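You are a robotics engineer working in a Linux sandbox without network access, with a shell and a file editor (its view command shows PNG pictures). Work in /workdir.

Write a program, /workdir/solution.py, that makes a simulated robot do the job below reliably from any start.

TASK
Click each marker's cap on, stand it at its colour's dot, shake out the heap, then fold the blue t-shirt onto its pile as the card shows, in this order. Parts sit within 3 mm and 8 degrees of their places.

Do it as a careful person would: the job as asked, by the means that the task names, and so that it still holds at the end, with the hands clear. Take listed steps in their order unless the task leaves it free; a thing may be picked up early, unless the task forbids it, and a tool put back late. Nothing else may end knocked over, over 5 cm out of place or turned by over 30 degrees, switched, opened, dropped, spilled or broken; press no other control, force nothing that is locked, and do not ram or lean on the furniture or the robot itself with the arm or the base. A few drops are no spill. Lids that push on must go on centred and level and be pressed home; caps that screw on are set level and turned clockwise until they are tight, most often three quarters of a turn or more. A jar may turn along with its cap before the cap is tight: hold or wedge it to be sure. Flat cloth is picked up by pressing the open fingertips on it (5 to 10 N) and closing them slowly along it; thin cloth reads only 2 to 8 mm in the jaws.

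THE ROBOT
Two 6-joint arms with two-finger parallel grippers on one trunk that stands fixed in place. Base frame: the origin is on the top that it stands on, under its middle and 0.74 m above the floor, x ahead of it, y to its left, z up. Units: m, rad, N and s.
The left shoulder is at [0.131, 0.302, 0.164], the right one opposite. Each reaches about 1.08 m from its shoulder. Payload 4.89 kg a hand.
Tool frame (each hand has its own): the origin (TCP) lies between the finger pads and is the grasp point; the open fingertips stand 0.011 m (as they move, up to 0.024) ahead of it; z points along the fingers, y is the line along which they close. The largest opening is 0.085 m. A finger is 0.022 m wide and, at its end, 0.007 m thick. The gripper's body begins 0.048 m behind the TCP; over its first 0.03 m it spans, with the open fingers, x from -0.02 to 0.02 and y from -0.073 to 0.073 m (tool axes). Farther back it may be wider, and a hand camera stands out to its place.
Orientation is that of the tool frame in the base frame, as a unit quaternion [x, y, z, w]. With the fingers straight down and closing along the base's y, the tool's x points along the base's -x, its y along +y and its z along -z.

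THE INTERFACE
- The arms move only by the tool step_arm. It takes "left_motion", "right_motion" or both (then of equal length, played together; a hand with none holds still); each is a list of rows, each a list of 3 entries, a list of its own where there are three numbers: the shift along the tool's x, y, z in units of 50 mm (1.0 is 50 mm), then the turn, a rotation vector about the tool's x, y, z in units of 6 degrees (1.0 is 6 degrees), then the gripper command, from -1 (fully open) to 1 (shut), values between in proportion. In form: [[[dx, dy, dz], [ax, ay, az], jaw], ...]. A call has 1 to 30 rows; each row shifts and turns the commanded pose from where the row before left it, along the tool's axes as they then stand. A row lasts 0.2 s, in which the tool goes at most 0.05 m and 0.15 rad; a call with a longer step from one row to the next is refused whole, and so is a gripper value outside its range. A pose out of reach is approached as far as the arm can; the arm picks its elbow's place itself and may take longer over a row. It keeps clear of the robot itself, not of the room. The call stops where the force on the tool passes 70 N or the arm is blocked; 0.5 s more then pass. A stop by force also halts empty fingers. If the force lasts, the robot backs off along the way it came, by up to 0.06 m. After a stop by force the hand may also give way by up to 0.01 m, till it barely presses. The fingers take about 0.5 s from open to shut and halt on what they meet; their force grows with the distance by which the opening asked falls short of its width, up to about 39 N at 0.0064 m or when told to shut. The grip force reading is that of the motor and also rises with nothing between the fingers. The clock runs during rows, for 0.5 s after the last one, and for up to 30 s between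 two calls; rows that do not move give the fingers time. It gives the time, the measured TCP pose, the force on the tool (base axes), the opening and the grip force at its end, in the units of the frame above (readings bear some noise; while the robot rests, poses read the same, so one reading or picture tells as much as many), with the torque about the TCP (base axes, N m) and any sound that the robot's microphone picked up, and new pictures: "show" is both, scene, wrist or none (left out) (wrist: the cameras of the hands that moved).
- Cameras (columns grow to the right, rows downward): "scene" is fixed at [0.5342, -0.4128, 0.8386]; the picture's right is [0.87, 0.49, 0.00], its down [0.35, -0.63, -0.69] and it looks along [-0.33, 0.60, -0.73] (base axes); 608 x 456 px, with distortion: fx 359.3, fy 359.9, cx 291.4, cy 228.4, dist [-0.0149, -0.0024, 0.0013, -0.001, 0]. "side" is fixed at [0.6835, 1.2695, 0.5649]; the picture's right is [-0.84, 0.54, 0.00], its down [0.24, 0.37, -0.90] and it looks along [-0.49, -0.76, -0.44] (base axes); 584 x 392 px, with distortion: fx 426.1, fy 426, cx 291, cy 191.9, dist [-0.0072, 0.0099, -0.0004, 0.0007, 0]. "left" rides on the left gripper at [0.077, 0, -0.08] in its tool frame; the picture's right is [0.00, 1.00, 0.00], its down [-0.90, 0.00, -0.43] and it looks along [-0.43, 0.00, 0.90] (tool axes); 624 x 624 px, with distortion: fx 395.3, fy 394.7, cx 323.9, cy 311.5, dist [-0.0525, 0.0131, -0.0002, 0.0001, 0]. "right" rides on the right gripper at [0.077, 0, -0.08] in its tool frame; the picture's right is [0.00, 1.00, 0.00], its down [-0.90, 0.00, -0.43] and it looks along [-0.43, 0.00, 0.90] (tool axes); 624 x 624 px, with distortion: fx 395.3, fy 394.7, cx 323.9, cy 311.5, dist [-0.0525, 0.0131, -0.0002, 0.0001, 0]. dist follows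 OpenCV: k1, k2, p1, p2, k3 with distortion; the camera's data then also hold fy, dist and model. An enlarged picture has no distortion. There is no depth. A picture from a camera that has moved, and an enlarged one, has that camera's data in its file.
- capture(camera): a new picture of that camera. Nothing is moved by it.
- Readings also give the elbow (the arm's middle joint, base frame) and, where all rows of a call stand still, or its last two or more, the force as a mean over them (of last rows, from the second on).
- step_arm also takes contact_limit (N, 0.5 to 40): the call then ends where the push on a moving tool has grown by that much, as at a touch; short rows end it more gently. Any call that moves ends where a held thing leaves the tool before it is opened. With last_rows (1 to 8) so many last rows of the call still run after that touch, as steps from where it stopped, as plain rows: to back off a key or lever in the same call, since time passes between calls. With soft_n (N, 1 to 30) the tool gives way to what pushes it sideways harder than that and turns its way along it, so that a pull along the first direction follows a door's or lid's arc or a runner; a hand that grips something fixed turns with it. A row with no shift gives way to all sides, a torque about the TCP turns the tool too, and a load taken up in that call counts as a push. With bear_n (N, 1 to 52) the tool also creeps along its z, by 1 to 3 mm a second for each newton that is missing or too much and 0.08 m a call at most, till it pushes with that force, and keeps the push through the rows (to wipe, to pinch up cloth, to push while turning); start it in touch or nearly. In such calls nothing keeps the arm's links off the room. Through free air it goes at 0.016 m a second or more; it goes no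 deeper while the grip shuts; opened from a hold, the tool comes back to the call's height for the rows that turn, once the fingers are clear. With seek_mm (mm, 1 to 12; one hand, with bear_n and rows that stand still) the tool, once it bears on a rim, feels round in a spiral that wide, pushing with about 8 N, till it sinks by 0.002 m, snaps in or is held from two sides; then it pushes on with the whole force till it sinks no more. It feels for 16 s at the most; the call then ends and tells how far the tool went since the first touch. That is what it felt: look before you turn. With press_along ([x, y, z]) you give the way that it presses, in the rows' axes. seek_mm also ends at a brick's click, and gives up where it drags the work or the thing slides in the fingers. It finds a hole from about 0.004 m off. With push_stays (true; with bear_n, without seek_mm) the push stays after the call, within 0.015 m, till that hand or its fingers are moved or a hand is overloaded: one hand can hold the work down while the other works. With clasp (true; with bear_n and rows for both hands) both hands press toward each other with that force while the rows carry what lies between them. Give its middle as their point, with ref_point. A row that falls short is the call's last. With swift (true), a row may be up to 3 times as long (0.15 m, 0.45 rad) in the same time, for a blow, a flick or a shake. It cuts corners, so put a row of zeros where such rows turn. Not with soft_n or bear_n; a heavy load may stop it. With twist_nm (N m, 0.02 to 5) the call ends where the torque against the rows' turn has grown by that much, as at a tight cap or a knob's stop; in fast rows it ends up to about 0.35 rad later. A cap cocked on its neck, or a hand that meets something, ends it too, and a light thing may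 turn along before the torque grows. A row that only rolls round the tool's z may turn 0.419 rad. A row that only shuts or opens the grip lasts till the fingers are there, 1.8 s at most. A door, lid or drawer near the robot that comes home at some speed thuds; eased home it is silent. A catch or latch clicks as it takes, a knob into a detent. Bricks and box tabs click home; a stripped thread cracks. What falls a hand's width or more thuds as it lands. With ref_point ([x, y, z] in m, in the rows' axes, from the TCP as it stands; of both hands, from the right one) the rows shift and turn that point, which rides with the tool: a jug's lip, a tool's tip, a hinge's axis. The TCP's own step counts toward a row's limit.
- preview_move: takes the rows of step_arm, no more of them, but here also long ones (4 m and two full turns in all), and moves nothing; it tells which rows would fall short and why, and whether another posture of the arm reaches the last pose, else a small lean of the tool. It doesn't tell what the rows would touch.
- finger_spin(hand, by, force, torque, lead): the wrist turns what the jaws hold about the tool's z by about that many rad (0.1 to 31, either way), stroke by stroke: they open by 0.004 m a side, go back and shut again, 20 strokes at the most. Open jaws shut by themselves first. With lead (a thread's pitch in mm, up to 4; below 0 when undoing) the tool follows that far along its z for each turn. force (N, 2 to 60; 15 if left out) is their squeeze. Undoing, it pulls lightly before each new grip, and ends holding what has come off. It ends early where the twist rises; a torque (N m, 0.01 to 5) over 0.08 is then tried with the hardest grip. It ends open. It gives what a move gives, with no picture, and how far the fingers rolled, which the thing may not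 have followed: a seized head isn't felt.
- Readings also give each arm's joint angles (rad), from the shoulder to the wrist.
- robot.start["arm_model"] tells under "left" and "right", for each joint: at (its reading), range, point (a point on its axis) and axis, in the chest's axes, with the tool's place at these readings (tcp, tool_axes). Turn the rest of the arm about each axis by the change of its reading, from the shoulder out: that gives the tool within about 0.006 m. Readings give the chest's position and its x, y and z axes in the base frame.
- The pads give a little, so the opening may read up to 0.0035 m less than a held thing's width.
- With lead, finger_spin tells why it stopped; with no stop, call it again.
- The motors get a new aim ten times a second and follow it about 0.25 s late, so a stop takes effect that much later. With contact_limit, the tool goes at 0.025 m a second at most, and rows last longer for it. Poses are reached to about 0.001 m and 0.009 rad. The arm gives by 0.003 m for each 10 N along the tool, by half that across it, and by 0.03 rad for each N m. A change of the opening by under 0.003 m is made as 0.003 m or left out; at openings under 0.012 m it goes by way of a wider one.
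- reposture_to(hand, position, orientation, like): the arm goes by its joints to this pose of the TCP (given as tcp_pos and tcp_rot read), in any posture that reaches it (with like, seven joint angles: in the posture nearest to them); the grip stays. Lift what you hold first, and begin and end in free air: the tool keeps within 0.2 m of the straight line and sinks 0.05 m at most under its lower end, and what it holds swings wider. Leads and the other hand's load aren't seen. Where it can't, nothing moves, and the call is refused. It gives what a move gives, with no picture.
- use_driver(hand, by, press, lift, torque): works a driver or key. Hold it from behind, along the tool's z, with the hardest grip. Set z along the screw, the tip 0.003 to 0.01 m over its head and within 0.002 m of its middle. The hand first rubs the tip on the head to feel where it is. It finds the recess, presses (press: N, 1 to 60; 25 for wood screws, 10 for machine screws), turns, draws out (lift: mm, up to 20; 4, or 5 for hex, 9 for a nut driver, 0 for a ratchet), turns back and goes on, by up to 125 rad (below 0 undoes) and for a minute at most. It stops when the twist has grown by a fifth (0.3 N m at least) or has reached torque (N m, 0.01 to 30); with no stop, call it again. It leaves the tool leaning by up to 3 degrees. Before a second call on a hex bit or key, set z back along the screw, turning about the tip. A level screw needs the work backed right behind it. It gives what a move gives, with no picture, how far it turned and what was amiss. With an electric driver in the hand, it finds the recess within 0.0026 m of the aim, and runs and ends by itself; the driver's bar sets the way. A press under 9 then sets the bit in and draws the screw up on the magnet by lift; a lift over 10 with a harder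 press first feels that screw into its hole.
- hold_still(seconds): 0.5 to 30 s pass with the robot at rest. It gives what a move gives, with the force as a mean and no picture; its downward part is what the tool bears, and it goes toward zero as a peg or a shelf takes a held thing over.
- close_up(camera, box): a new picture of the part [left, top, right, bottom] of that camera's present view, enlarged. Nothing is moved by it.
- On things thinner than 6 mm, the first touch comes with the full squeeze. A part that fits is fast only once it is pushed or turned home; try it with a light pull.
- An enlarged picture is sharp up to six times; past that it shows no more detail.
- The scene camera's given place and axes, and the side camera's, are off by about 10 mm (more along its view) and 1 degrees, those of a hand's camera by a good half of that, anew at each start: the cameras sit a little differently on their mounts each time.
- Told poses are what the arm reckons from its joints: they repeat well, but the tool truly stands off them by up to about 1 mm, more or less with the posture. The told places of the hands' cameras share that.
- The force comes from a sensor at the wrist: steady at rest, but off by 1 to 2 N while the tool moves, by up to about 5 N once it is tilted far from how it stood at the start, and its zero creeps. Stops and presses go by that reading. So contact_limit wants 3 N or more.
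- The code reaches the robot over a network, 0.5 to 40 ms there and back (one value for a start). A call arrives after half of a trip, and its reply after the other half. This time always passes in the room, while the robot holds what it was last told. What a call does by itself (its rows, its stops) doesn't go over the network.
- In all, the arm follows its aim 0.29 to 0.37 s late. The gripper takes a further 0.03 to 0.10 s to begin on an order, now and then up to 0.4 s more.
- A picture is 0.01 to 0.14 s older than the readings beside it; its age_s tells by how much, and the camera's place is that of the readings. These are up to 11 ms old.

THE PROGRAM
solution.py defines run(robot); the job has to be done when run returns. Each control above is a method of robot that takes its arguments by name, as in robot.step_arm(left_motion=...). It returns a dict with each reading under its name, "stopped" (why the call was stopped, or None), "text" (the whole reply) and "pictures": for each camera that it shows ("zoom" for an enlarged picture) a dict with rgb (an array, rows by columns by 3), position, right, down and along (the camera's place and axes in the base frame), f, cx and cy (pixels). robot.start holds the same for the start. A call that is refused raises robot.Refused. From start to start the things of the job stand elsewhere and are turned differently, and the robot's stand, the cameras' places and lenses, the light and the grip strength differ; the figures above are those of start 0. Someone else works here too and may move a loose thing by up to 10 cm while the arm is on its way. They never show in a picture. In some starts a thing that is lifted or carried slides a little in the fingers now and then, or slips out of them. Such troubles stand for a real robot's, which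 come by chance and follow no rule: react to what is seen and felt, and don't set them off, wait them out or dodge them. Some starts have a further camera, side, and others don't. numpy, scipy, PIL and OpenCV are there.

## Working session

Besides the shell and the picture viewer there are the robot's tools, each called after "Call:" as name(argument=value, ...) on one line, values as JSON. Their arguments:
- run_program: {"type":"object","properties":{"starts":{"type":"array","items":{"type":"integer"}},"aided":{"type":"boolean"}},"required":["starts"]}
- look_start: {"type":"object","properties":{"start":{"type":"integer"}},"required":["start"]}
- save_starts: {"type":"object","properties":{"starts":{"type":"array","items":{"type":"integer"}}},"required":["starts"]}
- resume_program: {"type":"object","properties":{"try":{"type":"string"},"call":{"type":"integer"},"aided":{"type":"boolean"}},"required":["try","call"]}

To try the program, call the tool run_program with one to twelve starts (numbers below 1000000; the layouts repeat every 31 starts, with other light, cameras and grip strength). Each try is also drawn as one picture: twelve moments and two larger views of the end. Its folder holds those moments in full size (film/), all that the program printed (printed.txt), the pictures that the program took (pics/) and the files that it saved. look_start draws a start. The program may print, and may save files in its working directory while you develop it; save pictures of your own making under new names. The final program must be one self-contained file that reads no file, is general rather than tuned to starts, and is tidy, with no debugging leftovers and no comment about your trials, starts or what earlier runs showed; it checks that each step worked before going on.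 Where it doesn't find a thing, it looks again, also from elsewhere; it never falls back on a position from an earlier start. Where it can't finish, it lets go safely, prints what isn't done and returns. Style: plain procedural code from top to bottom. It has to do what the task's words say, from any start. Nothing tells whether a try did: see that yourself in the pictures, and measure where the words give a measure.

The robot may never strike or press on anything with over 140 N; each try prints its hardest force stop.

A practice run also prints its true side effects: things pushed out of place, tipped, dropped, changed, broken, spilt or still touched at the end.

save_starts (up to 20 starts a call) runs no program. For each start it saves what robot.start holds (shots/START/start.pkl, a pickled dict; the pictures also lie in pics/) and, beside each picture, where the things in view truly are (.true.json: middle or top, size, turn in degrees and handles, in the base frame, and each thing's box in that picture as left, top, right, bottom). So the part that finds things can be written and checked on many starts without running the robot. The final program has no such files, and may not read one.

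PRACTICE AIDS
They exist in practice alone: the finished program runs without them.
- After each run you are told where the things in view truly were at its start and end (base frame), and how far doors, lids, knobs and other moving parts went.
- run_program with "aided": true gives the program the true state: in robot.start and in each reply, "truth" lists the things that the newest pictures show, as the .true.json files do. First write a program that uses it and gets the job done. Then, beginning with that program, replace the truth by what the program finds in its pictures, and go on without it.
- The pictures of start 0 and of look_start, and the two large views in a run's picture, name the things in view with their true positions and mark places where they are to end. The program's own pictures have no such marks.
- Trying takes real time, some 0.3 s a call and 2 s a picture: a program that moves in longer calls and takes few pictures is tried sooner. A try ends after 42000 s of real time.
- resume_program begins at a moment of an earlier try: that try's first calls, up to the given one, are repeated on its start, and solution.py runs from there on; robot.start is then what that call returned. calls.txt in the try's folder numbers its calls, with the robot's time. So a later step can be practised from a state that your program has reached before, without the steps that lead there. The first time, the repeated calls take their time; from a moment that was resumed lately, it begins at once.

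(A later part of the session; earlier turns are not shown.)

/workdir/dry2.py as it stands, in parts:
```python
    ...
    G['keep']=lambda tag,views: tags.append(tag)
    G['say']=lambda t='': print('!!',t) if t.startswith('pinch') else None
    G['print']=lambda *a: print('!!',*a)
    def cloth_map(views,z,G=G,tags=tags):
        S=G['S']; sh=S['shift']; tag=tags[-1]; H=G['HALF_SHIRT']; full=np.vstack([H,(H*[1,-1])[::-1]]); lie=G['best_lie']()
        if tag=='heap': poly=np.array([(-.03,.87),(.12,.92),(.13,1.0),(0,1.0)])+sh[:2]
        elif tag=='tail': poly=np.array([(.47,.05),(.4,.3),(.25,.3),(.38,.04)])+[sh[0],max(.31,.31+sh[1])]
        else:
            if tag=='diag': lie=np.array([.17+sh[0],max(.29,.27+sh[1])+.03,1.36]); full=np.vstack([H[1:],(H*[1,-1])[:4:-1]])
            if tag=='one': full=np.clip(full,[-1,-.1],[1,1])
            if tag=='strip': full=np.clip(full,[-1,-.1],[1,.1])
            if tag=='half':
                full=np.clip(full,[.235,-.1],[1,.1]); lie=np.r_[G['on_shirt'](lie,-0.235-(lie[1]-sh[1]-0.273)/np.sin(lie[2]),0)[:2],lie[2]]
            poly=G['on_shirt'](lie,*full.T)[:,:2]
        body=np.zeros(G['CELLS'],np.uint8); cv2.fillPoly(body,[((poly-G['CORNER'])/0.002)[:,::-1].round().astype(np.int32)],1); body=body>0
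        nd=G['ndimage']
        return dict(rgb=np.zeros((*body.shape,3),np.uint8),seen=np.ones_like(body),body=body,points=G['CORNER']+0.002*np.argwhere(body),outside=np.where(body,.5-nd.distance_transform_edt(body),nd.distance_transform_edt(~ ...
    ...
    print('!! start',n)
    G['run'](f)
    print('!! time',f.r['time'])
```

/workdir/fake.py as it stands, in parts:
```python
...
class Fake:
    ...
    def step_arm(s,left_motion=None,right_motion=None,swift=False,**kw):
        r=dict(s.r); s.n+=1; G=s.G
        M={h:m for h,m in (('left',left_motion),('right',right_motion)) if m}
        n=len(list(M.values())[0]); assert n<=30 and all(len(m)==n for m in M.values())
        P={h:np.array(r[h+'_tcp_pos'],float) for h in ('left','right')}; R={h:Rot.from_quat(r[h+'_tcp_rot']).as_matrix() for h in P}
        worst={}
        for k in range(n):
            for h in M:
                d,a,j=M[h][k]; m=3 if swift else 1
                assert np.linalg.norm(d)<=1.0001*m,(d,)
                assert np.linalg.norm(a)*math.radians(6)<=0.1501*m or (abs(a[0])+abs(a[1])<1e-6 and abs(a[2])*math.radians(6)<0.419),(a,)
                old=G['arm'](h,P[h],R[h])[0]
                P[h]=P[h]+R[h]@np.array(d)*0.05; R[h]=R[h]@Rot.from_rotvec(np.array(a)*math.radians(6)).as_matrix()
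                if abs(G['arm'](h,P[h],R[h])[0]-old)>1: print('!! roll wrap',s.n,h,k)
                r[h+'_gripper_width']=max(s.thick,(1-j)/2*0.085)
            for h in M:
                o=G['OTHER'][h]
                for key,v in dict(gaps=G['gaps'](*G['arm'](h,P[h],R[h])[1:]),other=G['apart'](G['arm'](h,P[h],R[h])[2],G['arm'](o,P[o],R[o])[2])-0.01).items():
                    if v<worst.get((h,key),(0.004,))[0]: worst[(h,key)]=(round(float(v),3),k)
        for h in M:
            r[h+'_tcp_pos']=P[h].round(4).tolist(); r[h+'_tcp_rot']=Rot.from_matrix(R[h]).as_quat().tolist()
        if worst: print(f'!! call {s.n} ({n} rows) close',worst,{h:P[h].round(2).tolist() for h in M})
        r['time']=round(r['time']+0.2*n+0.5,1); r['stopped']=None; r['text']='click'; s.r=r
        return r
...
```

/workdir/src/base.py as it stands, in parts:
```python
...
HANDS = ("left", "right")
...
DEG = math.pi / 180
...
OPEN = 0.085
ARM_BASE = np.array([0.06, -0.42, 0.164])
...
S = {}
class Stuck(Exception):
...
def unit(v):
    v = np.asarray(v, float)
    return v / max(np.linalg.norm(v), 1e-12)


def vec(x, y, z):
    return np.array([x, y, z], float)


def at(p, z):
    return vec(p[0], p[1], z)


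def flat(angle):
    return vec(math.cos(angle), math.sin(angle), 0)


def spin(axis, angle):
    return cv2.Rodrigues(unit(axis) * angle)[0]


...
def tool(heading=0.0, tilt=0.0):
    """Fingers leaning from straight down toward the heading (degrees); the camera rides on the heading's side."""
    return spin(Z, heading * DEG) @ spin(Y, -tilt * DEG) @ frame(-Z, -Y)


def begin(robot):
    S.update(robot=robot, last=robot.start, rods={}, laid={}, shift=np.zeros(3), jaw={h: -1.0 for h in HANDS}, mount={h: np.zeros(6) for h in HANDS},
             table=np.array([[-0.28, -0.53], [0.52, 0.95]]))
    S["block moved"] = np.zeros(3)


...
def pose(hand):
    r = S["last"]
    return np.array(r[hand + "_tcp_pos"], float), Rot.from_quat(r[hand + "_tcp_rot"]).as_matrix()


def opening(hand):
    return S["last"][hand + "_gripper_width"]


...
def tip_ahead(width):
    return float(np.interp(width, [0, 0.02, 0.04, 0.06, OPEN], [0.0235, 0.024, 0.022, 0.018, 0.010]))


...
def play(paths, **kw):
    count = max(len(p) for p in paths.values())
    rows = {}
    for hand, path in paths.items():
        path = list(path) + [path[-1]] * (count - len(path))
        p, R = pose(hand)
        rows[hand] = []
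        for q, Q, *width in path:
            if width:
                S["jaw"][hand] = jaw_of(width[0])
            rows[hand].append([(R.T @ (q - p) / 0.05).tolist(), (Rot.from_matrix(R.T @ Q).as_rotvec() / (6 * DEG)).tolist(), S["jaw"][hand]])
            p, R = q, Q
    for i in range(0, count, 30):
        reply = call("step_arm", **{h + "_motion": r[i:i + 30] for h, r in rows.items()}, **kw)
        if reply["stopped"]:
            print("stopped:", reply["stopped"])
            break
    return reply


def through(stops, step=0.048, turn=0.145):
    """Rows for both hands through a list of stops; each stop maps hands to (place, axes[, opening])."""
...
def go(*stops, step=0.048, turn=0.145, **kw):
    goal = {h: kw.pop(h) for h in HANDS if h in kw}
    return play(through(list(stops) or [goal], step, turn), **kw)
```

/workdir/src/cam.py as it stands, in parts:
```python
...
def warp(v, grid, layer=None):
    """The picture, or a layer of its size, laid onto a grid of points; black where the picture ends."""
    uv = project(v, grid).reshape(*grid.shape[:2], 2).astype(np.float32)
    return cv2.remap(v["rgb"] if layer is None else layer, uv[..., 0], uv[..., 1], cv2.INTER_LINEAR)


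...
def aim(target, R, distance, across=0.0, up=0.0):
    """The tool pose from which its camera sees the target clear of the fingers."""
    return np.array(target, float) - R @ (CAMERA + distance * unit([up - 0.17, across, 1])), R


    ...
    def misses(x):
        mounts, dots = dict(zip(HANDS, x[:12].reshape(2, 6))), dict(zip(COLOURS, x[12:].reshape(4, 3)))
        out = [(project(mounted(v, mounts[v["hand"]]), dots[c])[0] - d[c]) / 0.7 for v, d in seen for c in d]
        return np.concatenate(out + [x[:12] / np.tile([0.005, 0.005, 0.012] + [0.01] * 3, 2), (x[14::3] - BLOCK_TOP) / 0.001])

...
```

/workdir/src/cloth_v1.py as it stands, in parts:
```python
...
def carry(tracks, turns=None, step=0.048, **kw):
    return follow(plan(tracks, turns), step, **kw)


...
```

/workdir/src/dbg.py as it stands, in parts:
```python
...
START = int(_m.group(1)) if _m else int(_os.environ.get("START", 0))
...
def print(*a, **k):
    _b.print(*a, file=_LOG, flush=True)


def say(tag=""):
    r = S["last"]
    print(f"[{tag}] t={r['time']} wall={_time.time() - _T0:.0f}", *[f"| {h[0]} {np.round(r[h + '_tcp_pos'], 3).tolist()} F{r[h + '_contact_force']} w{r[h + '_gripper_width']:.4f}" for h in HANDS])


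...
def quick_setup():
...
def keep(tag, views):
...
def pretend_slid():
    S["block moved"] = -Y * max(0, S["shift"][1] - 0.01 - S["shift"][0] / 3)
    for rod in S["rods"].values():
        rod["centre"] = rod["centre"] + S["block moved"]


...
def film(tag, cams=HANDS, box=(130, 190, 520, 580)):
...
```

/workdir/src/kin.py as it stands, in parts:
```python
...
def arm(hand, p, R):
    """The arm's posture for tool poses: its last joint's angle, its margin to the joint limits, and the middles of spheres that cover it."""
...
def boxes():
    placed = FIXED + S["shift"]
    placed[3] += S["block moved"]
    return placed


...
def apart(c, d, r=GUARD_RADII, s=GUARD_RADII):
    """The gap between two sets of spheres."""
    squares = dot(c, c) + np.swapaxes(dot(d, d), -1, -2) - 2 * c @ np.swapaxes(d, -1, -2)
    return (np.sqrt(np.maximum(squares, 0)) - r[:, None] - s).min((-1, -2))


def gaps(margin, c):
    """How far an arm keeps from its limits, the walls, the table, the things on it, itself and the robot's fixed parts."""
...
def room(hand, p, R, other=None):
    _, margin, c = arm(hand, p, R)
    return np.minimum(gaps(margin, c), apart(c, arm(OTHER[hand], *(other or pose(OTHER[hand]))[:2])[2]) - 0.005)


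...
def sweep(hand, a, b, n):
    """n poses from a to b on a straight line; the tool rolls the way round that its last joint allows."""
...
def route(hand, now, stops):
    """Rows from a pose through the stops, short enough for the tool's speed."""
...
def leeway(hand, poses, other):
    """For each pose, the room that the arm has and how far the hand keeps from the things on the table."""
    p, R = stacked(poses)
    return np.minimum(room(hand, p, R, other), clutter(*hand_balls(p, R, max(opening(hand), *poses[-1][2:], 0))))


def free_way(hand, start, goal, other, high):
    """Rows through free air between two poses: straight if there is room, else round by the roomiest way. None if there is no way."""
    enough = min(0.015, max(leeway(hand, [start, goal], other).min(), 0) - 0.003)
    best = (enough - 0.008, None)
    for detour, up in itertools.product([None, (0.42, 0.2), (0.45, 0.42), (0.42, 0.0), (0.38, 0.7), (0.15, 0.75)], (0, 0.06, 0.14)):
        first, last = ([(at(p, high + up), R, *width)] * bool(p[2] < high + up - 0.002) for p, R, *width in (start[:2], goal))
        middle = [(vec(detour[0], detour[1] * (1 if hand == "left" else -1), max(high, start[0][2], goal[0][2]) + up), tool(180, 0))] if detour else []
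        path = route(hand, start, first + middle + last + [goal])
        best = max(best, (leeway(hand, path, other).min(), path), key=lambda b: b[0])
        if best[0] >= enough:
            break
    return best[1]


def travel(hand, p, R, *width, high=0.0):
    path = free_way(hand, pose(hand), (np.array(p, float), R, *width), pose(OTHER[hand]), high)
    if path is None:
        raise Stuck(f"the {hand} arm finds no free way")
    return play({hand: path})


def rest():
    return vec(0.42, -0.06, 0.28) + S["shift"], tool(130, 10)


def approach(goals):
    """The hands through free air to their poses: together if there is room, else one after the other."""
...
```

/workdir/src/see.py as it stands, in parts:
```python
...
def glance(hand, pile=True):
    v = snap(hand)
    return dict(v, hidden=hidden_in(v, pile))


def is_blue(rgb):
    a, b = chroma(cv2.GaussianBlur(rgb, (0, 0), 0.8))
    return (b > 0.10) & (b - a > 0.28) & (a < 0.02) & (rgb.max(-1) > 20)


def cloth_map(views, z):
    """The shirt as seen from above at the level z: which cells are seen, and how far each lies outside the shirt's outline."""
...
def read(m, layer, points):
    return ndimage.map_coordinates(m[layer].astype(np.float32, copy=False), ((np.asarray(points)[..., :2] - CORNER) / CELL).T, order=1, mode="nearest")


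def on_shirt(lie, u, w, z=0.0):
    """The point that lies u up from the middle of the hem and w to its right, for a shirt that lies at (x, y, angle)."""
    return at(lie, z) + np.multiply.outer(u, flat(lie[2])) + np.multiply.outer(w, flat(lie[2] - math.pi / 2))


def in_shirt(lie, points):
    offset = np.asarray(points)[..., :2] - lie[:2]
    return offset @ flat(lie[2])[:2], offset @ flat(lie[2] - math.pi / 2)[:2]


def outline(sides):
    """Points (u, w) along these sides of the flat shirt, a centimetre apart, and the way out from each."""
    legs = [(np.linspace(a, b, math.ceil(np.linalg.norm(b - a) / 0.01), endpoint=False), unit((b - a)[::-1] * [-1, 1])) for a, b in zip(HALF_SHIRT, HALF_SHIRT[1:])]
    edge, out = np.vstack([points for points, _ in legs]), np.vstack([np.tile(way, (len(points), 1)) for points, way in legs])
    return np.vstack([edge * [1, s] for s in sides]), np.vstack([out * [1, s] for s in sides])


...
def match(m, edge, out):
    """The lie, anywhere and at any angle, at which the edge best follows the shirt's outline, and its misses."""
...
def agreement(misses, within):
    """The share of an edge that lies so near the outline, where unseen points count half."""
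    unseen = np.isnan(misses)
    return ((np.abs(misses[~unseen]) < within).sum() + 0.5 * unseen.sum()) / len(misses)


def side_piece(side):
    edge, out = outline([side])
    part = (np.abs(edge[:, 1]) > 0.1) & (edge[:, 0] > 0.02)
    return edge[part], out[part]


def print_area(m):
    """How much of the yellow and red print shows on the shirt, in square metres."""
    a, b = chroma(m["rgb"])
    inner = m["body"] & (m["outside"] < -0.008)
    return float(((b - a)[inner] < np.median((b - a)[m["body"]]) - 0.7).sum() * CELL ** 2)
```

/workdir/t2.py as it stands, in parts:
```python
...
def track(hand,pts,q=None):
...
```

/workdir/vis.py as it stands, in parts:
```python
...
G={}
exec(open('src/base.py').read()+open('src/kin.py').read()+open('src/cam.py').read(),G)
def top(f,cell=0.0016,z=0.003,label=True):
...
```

View /workdir/tmp/a.png

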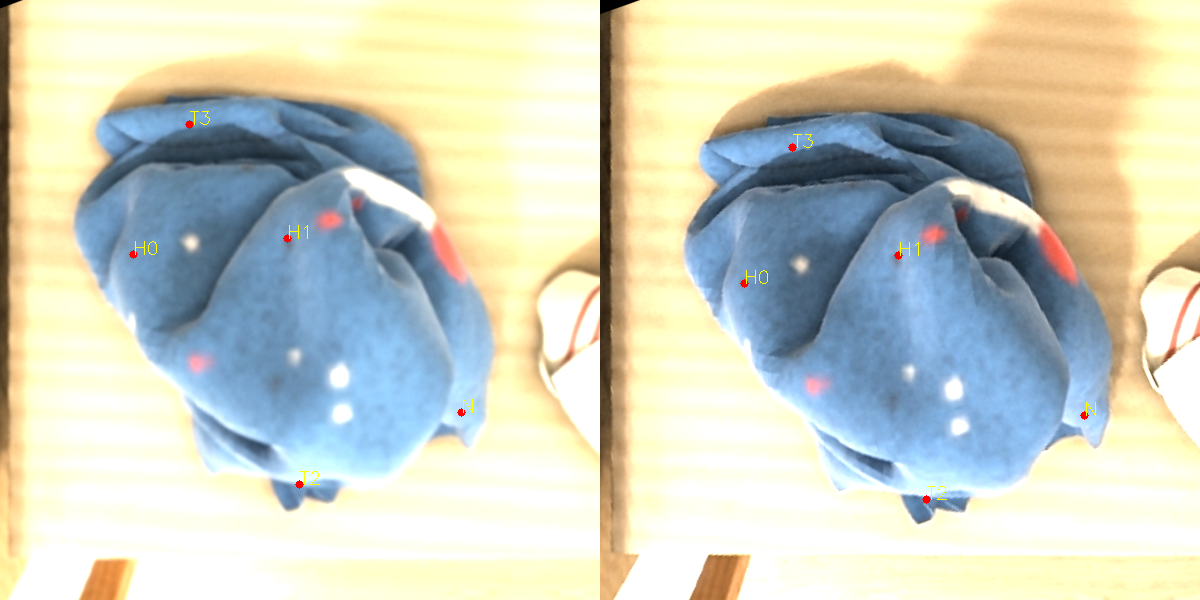

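```bash
cd /workdir && cat runs/01[3-5]*/log.txt runs/020*/log.txt | grep '##' | sed -E 's/[-0-9.]+/N/g' | cut -c1-210 | sort | uniq -c | sort -rn | head -20
```

```text
     24    ## step_arm head pan, tilt: [N, N] ["left joints allow a turn about the tool's z of", 'head pan, tilt']
     21    ## step_arm head pan, tilt: [N, N] ["right joints allow a turn about the tool's z of", 'head pan, tilt']
     20    ## step_arm heard: snap 
     16    ## step_arm head pan, tilt: [N, N] ["left joints allow a turn about the tool's z of", "right joints allow a turn about the tool's z of", 'head pan, tilt']
     12    ## step_arm left hand out of reach, approached as far as the arm can: row N (row N: the arm would meet the robot's body; short by N m and N rad) [[N, N, N, N, N, N, N], [N, N, N, N, N, N, N]]
      9    ## step_arm right hand out of reach, approached as far as the arm can: row N (row N: the arm would meet the robot's body; short by N m and N rad) [[N, N, N, N, N, N, N], [N, N, N, N, N, N, N]]
      8    ## step_arm left hand out of reach, approached as far as the arm can: row N (row N: the arm would meet the other arm; short by N m and N rad) [[N, N, N, N, N, N, N], [N, N, N, N, N, N, N]]
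      5    ## step_arm stops so far: N, the hardest at N N 
      4    ## step_arm left hand out of reach, approached as far as the arm can: row N (row N: the arm would meet the other arm; short by N m and N rad) | right hand out of reach, approached as far as the arm can: row 
      2    ## step_arm stops so far: N 
      2    ## step_arm right hand out of reach, approached as far as the arm can: row N (row N: the arm would meet the other arm; short by N m and N rad) [[N, N, N, N, N, N, N], [N, N, N, N, N, N, N]]
      2    ## step_arm right hand out of reach, approached as far as the arm can: row N (row N: the arm would meet the other arm; short by N m and N rad) ['right hand out of reach, approached as far as the arm can', "l
      1    ## step_arm right hand out of reach, approached as far as the arm can: row N (row N: the arm would meet the other arm; short by N m and N rad) ['right hand out of reach, approached as far as the arm can', "r
      1    ## step_arm right hand out of reach, approached as far as the arm can: row N (row N: joint N at its end (N is at the shoulder); short by N m and N rad) | stops so far: N, the hardest at N N 
      1    ## step_arm left hand out of reach, approached as far as the arm can: row N (row N: the arm would meet the robot's body; short by N m and N rad) | stops so far: N [[N, N, N, N, N, N, N], [N, N, N, N, N, N, N
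```

```bash
cd /workdir && python - <<'E'
s=open('src/base.py').read()
s=s.replace('''        if reply["stopped"]:
            print("stopped:", reply["stopped"])
            break
    return reply
''','''        if reply["stopped"]:
            print("stopped:", reply["stopped"])
            return reply
    if "out of reach" in reply["text"] and any(np.linalg.norm(pose(h)[0] - path[-1][0]) > 0.012 for h, path in paths.items()):
        raise Stuck("an arm fell short of its goal")
    return reply
''')
open('src/base.py','w').write(s)
E
cat > src/cloth.py <<'E'


FILM = set()
LEANS = np.array([(heading, tilt) for heading in range(0, 360, 20) for tilt in (-30, -15, 0, 15, 30, 45, 58)], float)


def fingers_at(point, R, width=0.0):
    """The tool's place at which the lowest edge of the fingertips is at the point."""
    return np.array(point, float) - R[..., 2] * tip_ahead(width) + R[..., 0] * 0.011 * np.clip(R[..., 2:, 0] / 0.25, -1, 1)


def tip_of(hand):
    p, R = pose(hand)
    return p - fingers_at(np.zeros(3), R, opening(hand))


def lean_of(hand):
    R = pose(hand)[1]
    return np.array([math.atan2(-R[0, 1], R[1, 1]) / DEG + 180, math.asin(R[2, 0]) / DEG])


def options(hand, point, leans):
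    """The poses with these leans that bring the fingertips to the point and leave the arm room."""
    R = Rot.from_euler("ZY", leans * [1, -1], degrees=True).as_matrix() @ tool()
    p = fingers_at(point, R)
    roll, margin, spheres = arm(hand, p, R)
    table = {"p": p, "R": R, "roll": roll, "spheres": spheres, "free": gaps(margin, spheres), "lean": leans}
    return {key: column[table["free"] > 0.003] for key, column in table.items()}


def plan(given, closing=None, spacing=0.09):
    """Legs of tool poses that take each hand's fingertips along its track, with room for both arms. A track's points are (x, y, z)
    or (x, y, z, degrees by which the hand has turned). The hands go on from where they are; or, given the ways in which their fingers
    should close at the second point, they begin at the first."""
    tracks = {h: np.array([np.r_[point, 0][:4] for point in [tip_of(h)] * (closing is None) + list(t)]) for h, t in given.items()}
    lengths = np.max([np.linalg.norm(np.diff(t, axis=0) * [1, 1, 1, 0.002], axis=1) for t in tracks.values()], axis=0)
    marks = np.r_[0, np.cumsum(np.maximum(np.ceil(lengths / spacing), 1))].astype(int)
    points = {h: np.transpose([np.interp(np.arange(marks[-1] + 1), marks, column) for column in t.T]) for h, t in tracks.items()}
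    stages, total = [], 0
    for k in range(marks[-1] + 1):
        stage, cost = {}, {}
        for hand in HANDS:
            if hand not in tracks or (k == 0 and closing is None):
                p, R = pose(hand)
                roll, _, spheres = arm(hand, p[None], R[None])
                stage[hand] = {"p": p[None], "R": R[None], "roll": roll, "spheres": spheres, "free": np.ones(1), "lean": lean_of(hand)[None], "turned": 0}
            else:
                first = lean_of(hand)[0] if closing is None else math.atan2(closing[hand][1], closing[hand][0]) / DEG + 90
                stage[hand] = options(hand, points[hand][k, :3], LEANS + [first + points[hand][k, 3], 0]) | {"turned": points[hand][k, 3]}
            if not len(stage[hand]["p"]):
                raise Stuck("an arm can't reach the shirt")
            cost[hand] = (np.maximum(0.025 - stage[hand]["free"], 0) / 0.008) ** 2 + 0.3 * (stage[hand]["lean"][:, 1] / 30) ** 2
            if k == marks[1] and hand in (closing or ()):
                cost[hand] = cost[hand] + 2 * (stage[hand]["lean"][:, 1] / 30) ** 2 + 8 * np.cross(stage[hand]["R"][:, :, 1], closing[hand])[:, 2] ** 2
        gap = np.array([apart(spheres, stage["right"]["spheres"]) for spheres in stage["left"]["spheres"]]) - 0.005
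        here = cost["left"][:, None] + cost["right"] + (np.maximum(0.025 - gap, 0) / 0.008) ** 2 + 1e6 * (gap < 0.003) * (k > 0 or closing is not None)
        for hand in HANDS * (k > 0):
            now, before = stage[hand], stages[-1][hand]
            change = np.abs((now["lean"] - before["lean"][:, None] - [now["turned"] - before["turned"], 0] + 180) % 360 - 180) / [20, 15]
            jump = (change.max(-1) > 1.6) | (np.abs(now["roll"] - before["roll"][:, None]) > 2)
            ways = total[:, None, :] + (change ** 2 @ [2.0, 0.5] + 1e6 * jump)[:, :, None]
            now["from"], total = ways.argmin(0).T, ways.min(0).T
        total = total + here
        stages.append(stage)
    if total.min() >= 1e6 and spacing > 0.04:
        return plan(given, closing, 0.03)
    if total.min() >= 1e6:
        raise Stuck("the arms have no room for a move with the shirt")
    i, j = np.unravel_index(total.argmin(), total.shape)
    poses = []
    for stage in stages[::-1]:
        poses.insert(0, {h: (stage[h]["p"][n], stage[h]["R"][n]) for h, n in zip(HANDS, (i, j)) if h in tracks})
        if "from" in stage["left"]:
            j = stage["right"]["from"][i, j]
            i = stage["left"]["from"][j, i]
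    S["plan cost"] = total.min()
    return [poses[a:b] for a, b in zip(np.r_[0, marks[:-1] + 1], marks + 1)][closing is None:]


def follow(legs, step=0.048, **kw):
    """Plays planned legs with the shirt in hand."""
    reply = go(*sum(legs, []), step=step, **kw)
    if any(opening(h) < 0.0008 for h in legs[0][0]):
        raise Stuck("the shirt slipped out of the fingers")
    return reply


def stroked(track, stroke):
    """The track with two more points: to stroke the edge flat once it is let go, and to rise from it."""
    end = np.r_[track[-1], 0][:4]
    return list(track) + [end + np.r_[stroke, 0], end + np.r_[stroke + 0.07 * Z, 0]]


def lay(legs, step=0.035):
    """Carries the shirt along all but the last two legs, opens the fingers and goes on along those."""
    *carry, stroke, rise = legs
    follow(carry, step)
    film("over", FILM)
    opened = {h: (0.7 * p + 0.3 * stroke[-1][h][0], R, 0.028) for h, (p, R) in carry[-1][-1].items()}
    go(opened | {"rows": 3}, stroke[-1] | {"step": 0.012}, *rise)


def inward(m, spot):
    return at(unit(m["points"][np.linalg.norm(m["points"] - spot[:2], axis=1) < 0.035].mean(0) - spot[:2]), 0)


def pinch(m, tracks, closing=None, width=0.024):
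    """Pinches the cloth at the first point of each hand's track, farther in if it misses. Gives the legs that are planned from there on."""
    hover, down, *legs = plan({h: [t[0] + 0.07 * Z] + t for h, t in tracks.items()}, closing or {h: inward(m, t[0]) for h, t in tracks.items()})
    approach({h: (p, R, width) for h, (p, R) in hover[0].items()})
    hands = list(tracks)
    for farther in (0, 0.005, 0.012):
        poses = {h: (fingers_at(tracks[h][0] + farther * inward(m, tracks[h][0]) - 0.001 * Z, down[-1][h][1]), down[-1][h][1]) for h in hands}
        go({h: (p + 0.014 * Z, R, width + farther) for h, (p, R) in poses.items()} | {"step": 0.035, "rows": 2}, poses | {"step": 0.007})
        say("pressed"); film("pressed", FILM & set(hands))
        go({h: (p + 0.001 * Z, R, 0.015) for h, (p, R) in poses.items()} | {"rows": 2}, {h: (p + 0.002 * Z, R, 0.0) for h, (p, R) in poses.items()})
        say("pinch " + " ".join(f"{h} {tip_of(h)} {lean_of(h).round()}" for h in hands) + f" cost {S['plan cost']:.0f}"); film("pinched", FILM & set(hands))
        hands = [h for h in hands if opening(h) < 0.0008]
        if not hands:
            return legs
    raise Stuck("the fingers didn't get hold of the shirt")


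def shake(hands, size, n):
    now = {h: pose(h) for h in hands}
    follow([[{h: (p - Z * down, R) for h, (p, R) in now.items()} for down in [size, 0] * n + [0, 0]]], step=0.14, swift=True)


def lookout(hand, target, distance, headings, other=None, tilts=(8, 18, 28, 40, 55, 70)):
    """The steepest pose with room from which the hand's camera sees the target."""
    for tilt, heading in itertools.product(tilts, headings):
        p, R = aim(target, tool(heading, tilt), distance)
        if room(hand, p, R, other) > 0.015:
            return p, R, OPEN
    raise Stuck("there is no room to look at the shirt")
E
cat > src/fold.py <<'E'


ASIDE = (vec(-0.1, 0.9, 0.3), tool(250, 0), OPEN)
HALF_WIDTH, HOLD_WIDTH, COLLAR = 0.105, 0.075, 0.473


def overview(other):
    return lookout("left", vec(0.31, 0.53, 0) + S["shift"], 0.62, (270, 300, 240, 330), other)


def inspect(tag, z=0.003):
    """The shirt on the table, seen by both hands' cameras."""
    approach({"left": overview(rest()), "right": (*rest(), OPEN)})
    views = [glance("left")]
    approach({"left": ASIDE, "right": lookout("right", vec(0.31, 0.38, 0) + S["shift"], 0.48, (100, 120, 80, 140), ASIDE)})
    views.append(glance("right"))
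    keep(tag, views)
    return cloth_map(views, z)


def ways(lie):
    """The directions up the shirt and to its right."""
    return flat(lie[2]), flat(lie[2] - math.pi / 2)


def edge_at(m, point, way, depth=0.004):
    """The spot just inside the shirt's outline on a line through the point, on the side to which the way leads."""
    line_ = at(point, 0) + np.arange(-0.06, 0.06, 0.001)[:, None] * way
    inside = np.flatnonzero(read(m, "outside", line_) < 0)
    if not len(inside):
        raise Stuck("the shirt's edge isn't where it should be")
    return line_[inside[-1]] - depth * way


def on_table(spot):
    return np.minimum(spot, at(S["table"][1] - 0.012, 0))


def farthest(m, way):
    """The spot just inside the shirt's outline that lies farthest along a way."""
    end = at(m["points"][(m["points"] @ way[:2]).argmax()], 0)
    return end + 0.008 * inward(m, end)


def hanging_length():
    """How far the shirt hangs down from the left hand."""
    top = tip_of("left")
    approach({"right": lookout("right", at(top, 0.3), 0.5, (90, 75, 105), None, (80, 70, 60))})
    v = glance("right")
    keep("hang", [v])
    heights, across = np.arange(top[2] - 0.15, 0.03, -0.004), unit(np.cross(top - v["place"], Z))
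    grid = at(top, 0) + heights[:, None, None] * Z + np.arange(-0.16, 0.16, 0.004)[:, None] * across
    labels, count = ndimage.label(ndimage.binary_opening(is_blue(warp(v, grid)) & (warp(v, grid, v["hidden"]) == 0), iterations=2))
    if not count:
        raise Stuck("the shirt doesn't hang from the hand")
    return top[2] - heights[(labels == 1 + np.bincount(labels.ravel())[1:].argmax()).any(1)].min()


def over_the_edge(span, z):
    edge, far = S["table"][1]
    return {"right": vec(edge + 0.04, far - 0.1 - span, z), "left": vec(edge + 0.02, far - 0.1, z)}


def stretch(span):
    """Draws the shirt taut between the hands beyond the table's front edge, and shakes it. Gives the distance between the hands."""
    slack = over_the_edge(span - 0.05, 0.37)
    follow(plan({h: [at(tip_of(h), max(0.22, tip_of(h)[2] + 0.05)), slack[h]] for h in HANDS}))
    follow(plan({"right": [slack["right"] - 0.06 * Y], "left": [slack["left"] + 0.06 * Y]}), step=0.005, contact_limit=3)
    span = np.linalg.norm(tip_of("left") - tip_of("right")) - 0.012
    print("span", span)
    follow(plan({h: [p] for h, p in over_the_edge(span, 0.37).items()}))
    shake(HANDS, 0.09, 2)
    return span


def shake_out(m, spot):
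    """Shakes the shirt from this spot, takes its lowest corner with the right hand, shakes it between both and draws it onto the table."""
    (edge, far), dy = S["table"][1], S["shift"][1]
    tail, way = vec(edge - 0.15, max(0.31 + dy, 0.31), 0), flat(110 * DEG)
    follow(pinch(m, {"left": [spot, at(spot, 0.3), at((spot + tail) / 2 + 0.08 * X, 0.6), at(tail + 0.07 * way, 0.66)]}, width=0.03))
    shake(["left"], 0.10, 3)
    length = hanging_length()
    print("hang length", length)
    follow(plan({"left": [at(tail, length + 0.02), at(tail + 0.10 * way, length - 0.06), at(tail + 0.40 * way, max(0.05, length - 0.33))]}))
    approach({"right": lookout("right", tail + 0.08 * way, 0.35, (90, 110, 70))})
    views = [glance("right")]
    keep("tail", views)
    m = cloth_map(views, 0.005)
    spot = on_table(farthest(m, -way))
    pinch(m, {"right": [spot, at(spot, 0.22), over_the_edge(length, 0.37)["right"]]})
    span = stretch(length)
    end = vec(edge - 0.18, max(0.29, 0.27 + dy), 0)
    rights = [vec(edge + 0.04, far - 0.56, 0.14), at(end + 0.10 * X, 0.07), at(end, 0.012)]
    follow(plan({"right": rights, "left": [r + span * flat(angle * DEG) for r, angle in zip(rights, (93, 113, 133))]}))
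    p, R = pose("left")
    go({"left": (p, R, 0.03), "rows": 3}, {"left": (p + 0.07 * Z, R)})


def best_lie():
    """Where the spread shirt fits best between the board, the left arm's foot and the table's edges."""
    edge = outline([1, -1])[0]

    def space(lie):
        points = on_shirt(lie, *edge.T)
        (x, y), near = S["table"][1] - points[:, :2].max(0), points[:, 1].min() - boxes()[0, 1, 1]
        return min(np.hypot(points[:, 0] - ARM_BASE[0], points[:, 1] + ARM_BASE[1]).min() - 0.075, (x + 0.04) / 3, (y + 0.02) / 1.5, near - 0.005)

    return max((vec(S["table"][1, 0] - 0.008 - 0.17 * math.sin(angle * DEG), y + S["shift"][1], angle * DEG)
                for angle in range(92, 108, 2) for y in np.arange(0.25, 0.35, 0.01)), key=space)


def hem_hold(m, lie, side):
    up, out = ways(lie)[0], side * ways(lie)[1]
    near = m["points"][np.linalg.norm(m["points"] - on_shirt(lie, 0, 0.17 * side)[:2], axis=1) < 0.1]
    return on_table(edge_at(m, at(near[(near @ (out - up)[:2]).argmax()], 0) + 0.016 * up, out))


def cuff_hold(m, lie, side, u):
    """A spot on the cuff, so far up the shirt, and the way out from it."""
    out = on_shirt((0, 0, lie[2]), -0.575, 0.818 * side)
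    return on_table(edge_at(m, on_shirt(lie, u, side * (0.21 + 0.7 * (u - 0.268))), out)), out


def spread(m, lie, side):
    """Lifts the shirt by the hem corner and the sleeve of this side, shakes it and draws it flat over the table's front edge."""
    spots, goal = {"left": cuff_hold(m, lie, side, 0.345)[0]}, best_lie()
    if opening("right") > 0.01:
        spots["right"] = hem_hold(m, lie, side)
    pinch(m, {h: [spot, at(spot, 0.22), over_the_edge(0.35, 0.37)[h]] for h, spot in spots.items()})
    span = stretch(0.35)
    up, out = ways(goal)
    ends = {"right": on_shirt(goal, 0.01, -0.162)}
    ends["left"] = ends["right"] + span * (0.965 * up - 0.262 * out)
    high = over_the_edge(span, 0.16)
    lay(plan({h: stroked([high[h], at(end + 0.35 * out, 0.11), at(end + 0.08 * out, 0.05), at(end, 0.007)], -0.03 * out) for h, end in ends.items()}), 0.048)


def fold_side(m, lie, side):
    """Folds this side of the shirt, with its sleeve, onto the back."""
    out = side * ways(lie)[1]
    cuff, off_cuff = cuff_hold(m, lie, side, V["cuff"])
    tracks = {}
    for hand, spot, turn, stroke in [("right", hem_hold(m, lie, side), 0, -out), ("left", cuff, V["turn"] * side, off_cuff - 2 * (off_cuff @ out) * out)]:
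        flap = side * in_shirt(lie, spot)[1] - HALF_WIDTH
        arc = [np.r_[spot - across * flap * out + (0.014 + up * flap * V["arc"]) * Z, turn * across / 2] for across, up in [(0.5, 0.7), (1.4, 0.75), (2, 0)]]
        tracks[hand] = [spot] + stroked(arc, 0.045 * stroke)
    lay(pinch(m, tracks, {"right": out, "left": off_cuff if V["turn"] else out}))


def strip_edge():
    return np.clip(outline([1, -1])[0], [-1, -HALF_WIDTH], [1, HALF_WIDTH])
E
cat > src/z3.py <<'E'


HEAP = {0: 205, 1: 180, 2: 160, 3: 140}


def run(robot):
    global V
    begin(robot)
    V = {}
    try:
        quick_setup()
        pretend_slid()
        approach({"left": (*aim(vec(0.02, 0.95, -0.04) + S["shift"], tool(200, 5), 0.36), OPEN), "right": (*rest(), OPEN)})
        views = [glance("left")]
        keep("heap", views)
        m = cloth_map(views, -0.03)
        way = flat(HEAP[START % 4] * DEG)
        shake_out(m, at(edge_at(m, at(m["points"].mean(0), 0) + 0.09 * way, way, 0.008), -0.04))
        approach({"left": overview(None)})
        views = [glance("left")]
        keep("diag", views)
        m = cloth_map(views, 0.003)
        (lie, miss), side = max([(match(m, *side_piece(s)), s) for s in (1, -1)], key=lambda r: agreement(r[0][1], 0.008))
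        print("diag", lie, side, agreement(miss, 0.008), print_area(m), "goal", best_lie(), "hem at", in_shirt(lie, tip_of("right")))
        if agreement(miss, 0.008) < 0.7 or np.linalg.norm(on_shirt(lie, 0, 0.17 * side) - tip_of("right")) > 0.06:
            return
        FILM.update(HANDS)
        spread(m, lie, side)
        m = inspect("flat")
        lie, miss = match(m, *outline([1, -1]))
        print("flat", lie, agreement(miss, 0.012), print_area(m))
    except Exception as e:
        import traceback
        print("CRASH", traceback.format_exc()[-700:])
        say("end")
E
python - <<'E'
s=open('/workdir/dry2.py').read()
s=s.replace("G['say']=","G['film']=lambda *a: None\n    G['say']=")
s=s.replace("lie=np.array([.17+sh[0],max(.29,.27+sh[1])+.03,1.36])","lie=np.array([.174+sh[0],max(.29,.27+sh[1])+.035,1.36])")
s=s.replace("poly=np.array([(-.03,.87),(.12,.92),(.13,1.0),(0,1.0)])","poly=np.array([(-.04,.87),(.14,.92),(.13,1.04),(-0.02,1.01)])")
open('/workdir/dry2.py','w').write(s)
E
./mk.sh base.py kin.py cam.py dbg.py rods.py markers.py cloth.py see.py fold.py z3.py; python dry2.py 0 9 2 13 2>&1 | grep -v Warn | cut -c1-200
```

```text
!! start 0
!! pinch left [-0.027  0.921 -0.039] [262.  -0.] cost 1
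!! hang length 0.38
!! pinch right [0.463 0.364 0.001] [236.  -0.] cost 2
!! span 0.4383967818665155
!! diag [0.175 0.325 1.357] 1 1.0 0.0 goal [0.346 0.31  1.78 ] hem at (np.float64(0.0005836724924609304), np.float64(0.16909760136477217))
!! pinch left [0.502 0.61  0.001] [250.   0.] cost 0
!! span 0.4084285575306598
!! flat [0.346 0.31  1.782] 1.0 0.0
!! time 87.4
!! start 9
!! pinch left [-0.021  1.058 -0.039] [262.  -0.] cost 1
!! hang length 0.38
!! pinch right [0.463 0.464 0.001] [76. 30.] cost 7
!! span 0.43842951112867845
!! diag [0.175 0.405 1.357] 1 1.0 0.0 goal [0.349 0.39  1.85 ] hem at (np.float64(0.0005639853365912287), np.float64(0.16899066930410475))
!! CRASH Traceback (most recent call last):
  File "<string>", line 1370, in run
  File "<string>", line 1320, in spread
  File "<string>", line 1055, in pinch
  File "<string>", line 312, in approach
Stuck: the arms find no free way

!! time 50.7
!! start 2
!! pinch left [ 0.033  1.032 -0.039] [257.  -0.] cost 1
!! hang length 0.38
!! pinch right [0.513 0.415 0.001] [76. 15.] cost 5
!! span 0.4384295111286786
!! diag [0.225 0.355 1.357] 1 1.0 0.0 goal [0.399 0.34  1.85 ] hem at (np.float64(0.0006003351154612316), np.float64(0.1690820441694527))
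!! pinch left [0.552 0.64  0.001] [250.  -0.] cost 1
!! span 0.40846121619207215
!! flat [0.399 0.34  1.851] 1.0 0.0
!! time 80.5
!! start 13
!! pinch left [-0.021  0.858 -0.039] [262.   0.] cost 1
!! hang length 0.38
!! pinch right [0.463 0.364 0.001] [236.  -0.] cost 1
!! span 0.4383761063933813
!! diag [0.175 0.325 1.357] 1 1.0 0.0 goal [0.343 0.23  1.676] hem at (np.float64(0.0005836724924609304), np.float64(0.16909760136477217))
!! pinch left [0.502 0.61  0.001] [250.  -0.] cost 0
!! span 0.4084077347584569
!! flat [0.343 0.23  1.677] 1.0 0.0
!! time 90.2
```

```bash
cd /workdir && cat > t10.py <<'E'
import sys,re
src=open('dry2.py').read().replace("    G['run'](f)","""    old=G['free_way']
    def fw(hand,start,goal,other,high):
        r=old(hand,start,goal,other,high)
        if r is None:
            print('!!',hand,start[0],goal[0],goal[1][:,0],goal[1][:,2],G['leeway'](hand,[start,goal],other)); p=G['route'](hand,start,[goal]); print(G['leeway'](hand,p,other)); print(G['arm'](hand,*G['stacked'](p))[:2])
        return r
    G['free_way']=fw
    G['run'](f)""")
exec(src)
E
python t10.py 9 2>&1 | cut -c1-260 | tail -16
```

```text
!! pinch left [-0.021  1.058 -0.039] [262.  -0.] cost 1
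!! hang length 0.38
!! pinch right [0.463 0.464 0.001] [76. 30.] cost 7
!! span 0.43842951112867845
!! diag [0.175 0.405 1.357] 1 1.0 0.0 goal [0.349 0.39  1.85 ] hem at (np.float64(0.0005639853365912287), np.float64(0.16899066930410475))
!! left [0.19  0.699 0.513] [0.502 0.695 0.096] [ 0.006 -0.966 -0.259] [-0.002  0.259 -0.966] [0.033 0.025]
[ 0.022  0.013  0.006  0.002 -0.002 -0.001  0.004  0.01   0.015  0.02   0.025]
(array([-0.802, -0.805, -0.809, -0.812, -0.816, -0.819, -0.823, -0.826, -0.83 , -0.833, -0.837]), array([0.173, 0.176, 0.183, 0.194, 0.208, 0.224, 0.244, 0.265, 0.289, 0.314, 0.341]))
!! CRASH Traceback (most recent call last):
  File "<string>", line 1370, in run
  File "<string>", line 1320, in spread
  File "<string>", line 1055, in pinch
  File "<string>", line 312, in approach
Stuck: the arms find no free way

!! time 50.7
```

```bash
cd /workdir && python - <<'E'
s=open('src/kin.py').read()
a=s.index("def free_way("); b=s.index("def travel(")
s=s[:a]+'''def free_way(hand, start, goal, other, high):
    """Rows through free air between two poses: straight if there is room, else by ever wider detours. None if there is no way."""
    enough = min(0.015, max(leeway(hand, [start, goal], other).min(), 0) - 0.003)
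    best, dice, (halfway, axes) = (enough - 0.008, None), np.random.default_rng(0), sweep(hand, start, goal[:2], 2)[0]
    for wide in [0, *np.linspace(0.04, 0.45, 150)]:
        level = high + dice.uniform(0, wide / 2)
        first, last = ([(at(p, level), R, *width)] * bool(p[2] < level - 0.002) for p, R, *width in (start[:2], goal))
        place = halfway + wide * unit(dice.normal(size=3))
        middle = [(at(place, max(place[2], level)), spin(dice.normal(size=3), dice.uniform(0, 1.5 * wide)) @ axes)] * bool(wide)
        if wide and leeway(hand, middle, other)[0] < enough:
            continue
        path = route(hand, start, first + middle + last + [goal])
        best = max(best, (leeway(hand, path, other).min(), path), key=lambda b: b[0])
        if best[0] >= enough:
            break
    return best[1]


'''+s[b:]
open('src/kin.py','w').write(s)
E
./mk.sh base.py kin.py cam.py dbg.py rods.py markers.py cloth.py see.py fold.py z3.py; time python dry2.py 0 9 8 2 13 29 2>&1 | grep -v 'pinch\|span\|hang' | cut -c1-150
```

```text
!! start 0
!! diag [0.175 0.325 1.357] 1 1.0 0.0 goal [0.346 0.31  1.78 ] hem at (np.float64(0.0005836724924609304), np.float64(0.16909760136477217))
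!! flat [0.346 0.31  1.782] 1.0 0.0
!! time 87.4
!! start 9
!! diag [0.175 0.405 1.357] 1 1.0 0.0 goal [0.349 0.39  1.85 ] hem at (np.float64(0.0005639853365912287), np.float64(0.16899066930410475))
!! CRASH Traceback (most recent call last):
  File "<string>", line 1374, in run
  File "<string>", line 1324, in spread
  File "<string>", line 316, in approach
Stuck: the arms find no free way

!! time 50.7
!! start 8
!! diag [0.175 0.405 1.357] 1 1.0 0.0 goal [0.349 0.39  1.85 ] hem at (np.float64(0.0005639853365912287), np.float64(0.16899066930410475))
!! CRASH Traceback (most recent call last):
  File "<string>", line 1374, in run
  File "<string>", line 1324, in spread
  File "<string>", line 316, in approach
Stuck: the arms find no free way

!! time 50.5
!! start 2
!! diag [0.225 0.355 1.357] 1 1.0 0.0 goal [0.399 0.34  1.85 ] hem at (np.float64(0.0006003351154612316), np.float64(0.1690820441694527))
!! flat [0.399 0.34  1.851] 1.0 0.0
!! time 80.5
!! start 13
!! diag [0.175 0.325 1.357] 1 1.0 0.0 goal [0.343 0.23  1.676] hem at (np.float64(0.0005836724924609304), np.float64(0.16909760136477217))
!! flat [0.343 0.23  1.677] 1.0 0.0
!! time 85.2
!! start 29
!! diag [0.175 0.325 1.357] 1 1.0 0.0 goal [0.345 0.27  1.745] hem at (np.float64(0.0005836724924609304), np.float64(0.16909760136477217))
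!! flat [0.345 0.27  1.747] 1.0 0.0
!! time 85.4
real	0m22.411s
user	0m22.399s
sys	0m0.148s
```

```bash
cd /workdir && python - <<'E'
s=open('src/fold.py').read()
s=s.replace('''    end = vec(edge - 0.18, max(0.29, 0.27 + dy), 0)
''','''    end = vec(edge - 0.18 + 0.27 * max(dy, 0), max(0.29, 0.27 + dy), 0)
''').replace("zip(rights, (93, 113, 133))","zip(rights, (93, 113, 134 + 45 * max(dy, 0)))")
open('src/fold.py','w').write(s)
s=open('dry2.py').read()
s=s.replace("lie=np.array([.174+sh[0],max(.29,.27+sh[1])+.035,1.36])","lie=np.array([.174+sh[0]+.27*max(sh[1],0),max(.29,.27+sh[1])+.03,1.36+max(sh[1],0)])")
open('dry2.py','w').write(s)
E
./mk.sh base.py kin.py cam.py dbg.py rods.py markers.py cloth.py see.py fold.py z3.py; time python dry2.py 0 9 2 13 2>&1 | grep -v 'pinch\|span\|hang' | cut -c1-150
```

```text
!! start 0
!! diag [0.175 0.32  1.36 ] 1 1.0 0.0 goal [0.346 0.31  1.78 ] hem at (np.float64(0.005625973391168461), np.float64(0.16753072543478617))
!! flat [0.346 0.31  1.782] 1.0 0.0
!! time 87.2
!! start 9
!! diag [0.202 0.4   1.46 ] 1 1.0 0.0 goal [0.349 0.39  1.85 ] hem at (np.float64(-0.011190743033712163), np.float64(0.16712373156392024))
!! CRASH Traceback (most recent call last):
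  File "<string>", line 1374, in run
  File "<string>", line 1325, in spread
  File "<string>", line 1262, in stretch
  File "<string>", line 1000, in plan
Stuck: an arm can't reach the shirt

!! time 55.8
!! start 2
!! diag [0.239 0.349 1.41 ] 1 1.0 0.0 goal [0.399 0.34  1.85 ] hem at (np.float64(-0.0027673473803774664), np.float64(0.1667118638031982))
!! flat [0.399 0.34  1.851] 1.0 0.0
!! time 80.5
!! start 13
!! diag [0.175 0.32  1.36 ] 1 1.0 0.0 goal [0.343 0.23  1.676] hem at (np.float64(0.005625973391168461), np.float64(0.16753072543478617))
!! flat [0.343 0.23  1.677] 1.0 0.0
!! time 85.0
real	0m15.955s
user	0m15.881s
sys	0m0.168s
```

```bash
cd /workdir && python - <<'E'
s=open('src/fold.py').read()
s=s.replace('''    edge, far = S["table"][1]
    return {"right": vec(edge + 0.04, far - 0.1 - span, z), "left": vec(edge + 0.02, far - 0.1, z)}''','''    edge, y = S["table"][1, 0], max(0.24, 0.26 + S["shift"][1])
    return {"right": vec(edge + 0.04, y, z), "left": vec(edge + 0.02, y + span, z)}''')
s=s.replace('''[slack["right"] - 0.06 * Y], "left": [slack["left"] + 0.06 * Y]}), step=0.005''','''[slack["right"]], "left": [slack["left"] + 0.2 * Y]}), step=0.005''')
s=s.replace('''    (edge, far), dy = S["table"][1], S["shift"][1]''','''    edge, dy = S["table"][1, 0], S["shift"][1]''')
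s=s.replace("rights = [vec(edge + 0.04, far - 0.56, 0.14),","rights = [over_the_edge(span, 0.14)[\"right\"],")
s=s.replace("over_the_edge(span - 0.05, 0.37)","over_the_edge(span - 0.04, 0.37)")
open('src/fold.py','w').write(s)
s=open('fake.py').read()
s=s.replace("        worst={}\n","        worst={}\n        if kw.get('contact_limit')==3 and len(M)==2: n=min(n,14)\n")
s=s.replace("r['stopped']=None;","r['stopped']='touch' if kw.get('contact_limit')==3 and len(M)==2 else None;")
open('fake.py','w').write(s)
E
./mk.sh base.py kin.py cam.py dbg.py rods.py markers.py cloth.py see.py fold.py z3.py; time python dry2.py 0 9 2 13 2>&1 | grep -v 'pinch\|stopped\|hang\|diag' | cut -c1-150
```

```text
!! start 0
!! span 0.39512324719767117
!! span 0.3651622524106181
!! flat [0.346 0.31  1.782] 1.0 0.0
!! time 85.8
!! start 9
!! span 0.39517678490785013
!! span 0.3652158851294437
!! call 30 (9 rows) close {('right', 'gaps'): (0.004, 6)} {'left': [-0.02, 0.66, 0.1], 'right': [0.17, 0.34, 0.1]}
!! flat [0.349 0.39  1.851] 1.0 0.0
!! time 80.5
!! start 2
!! span 0.3951232471976712
!! span 0.3651622524106181
!! flat [0.399 0.34  1.851] 1.0 0.0
!! time 84.9
!! start 13
!! span 0.3951290256220561
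!! span 0.3651683143259352
!! flat [0.343 0.23  1.677] 1.0 0.0
!! time 84.8
real	0m17.138s
user	0m16.795s
sys	0m0.178s
```

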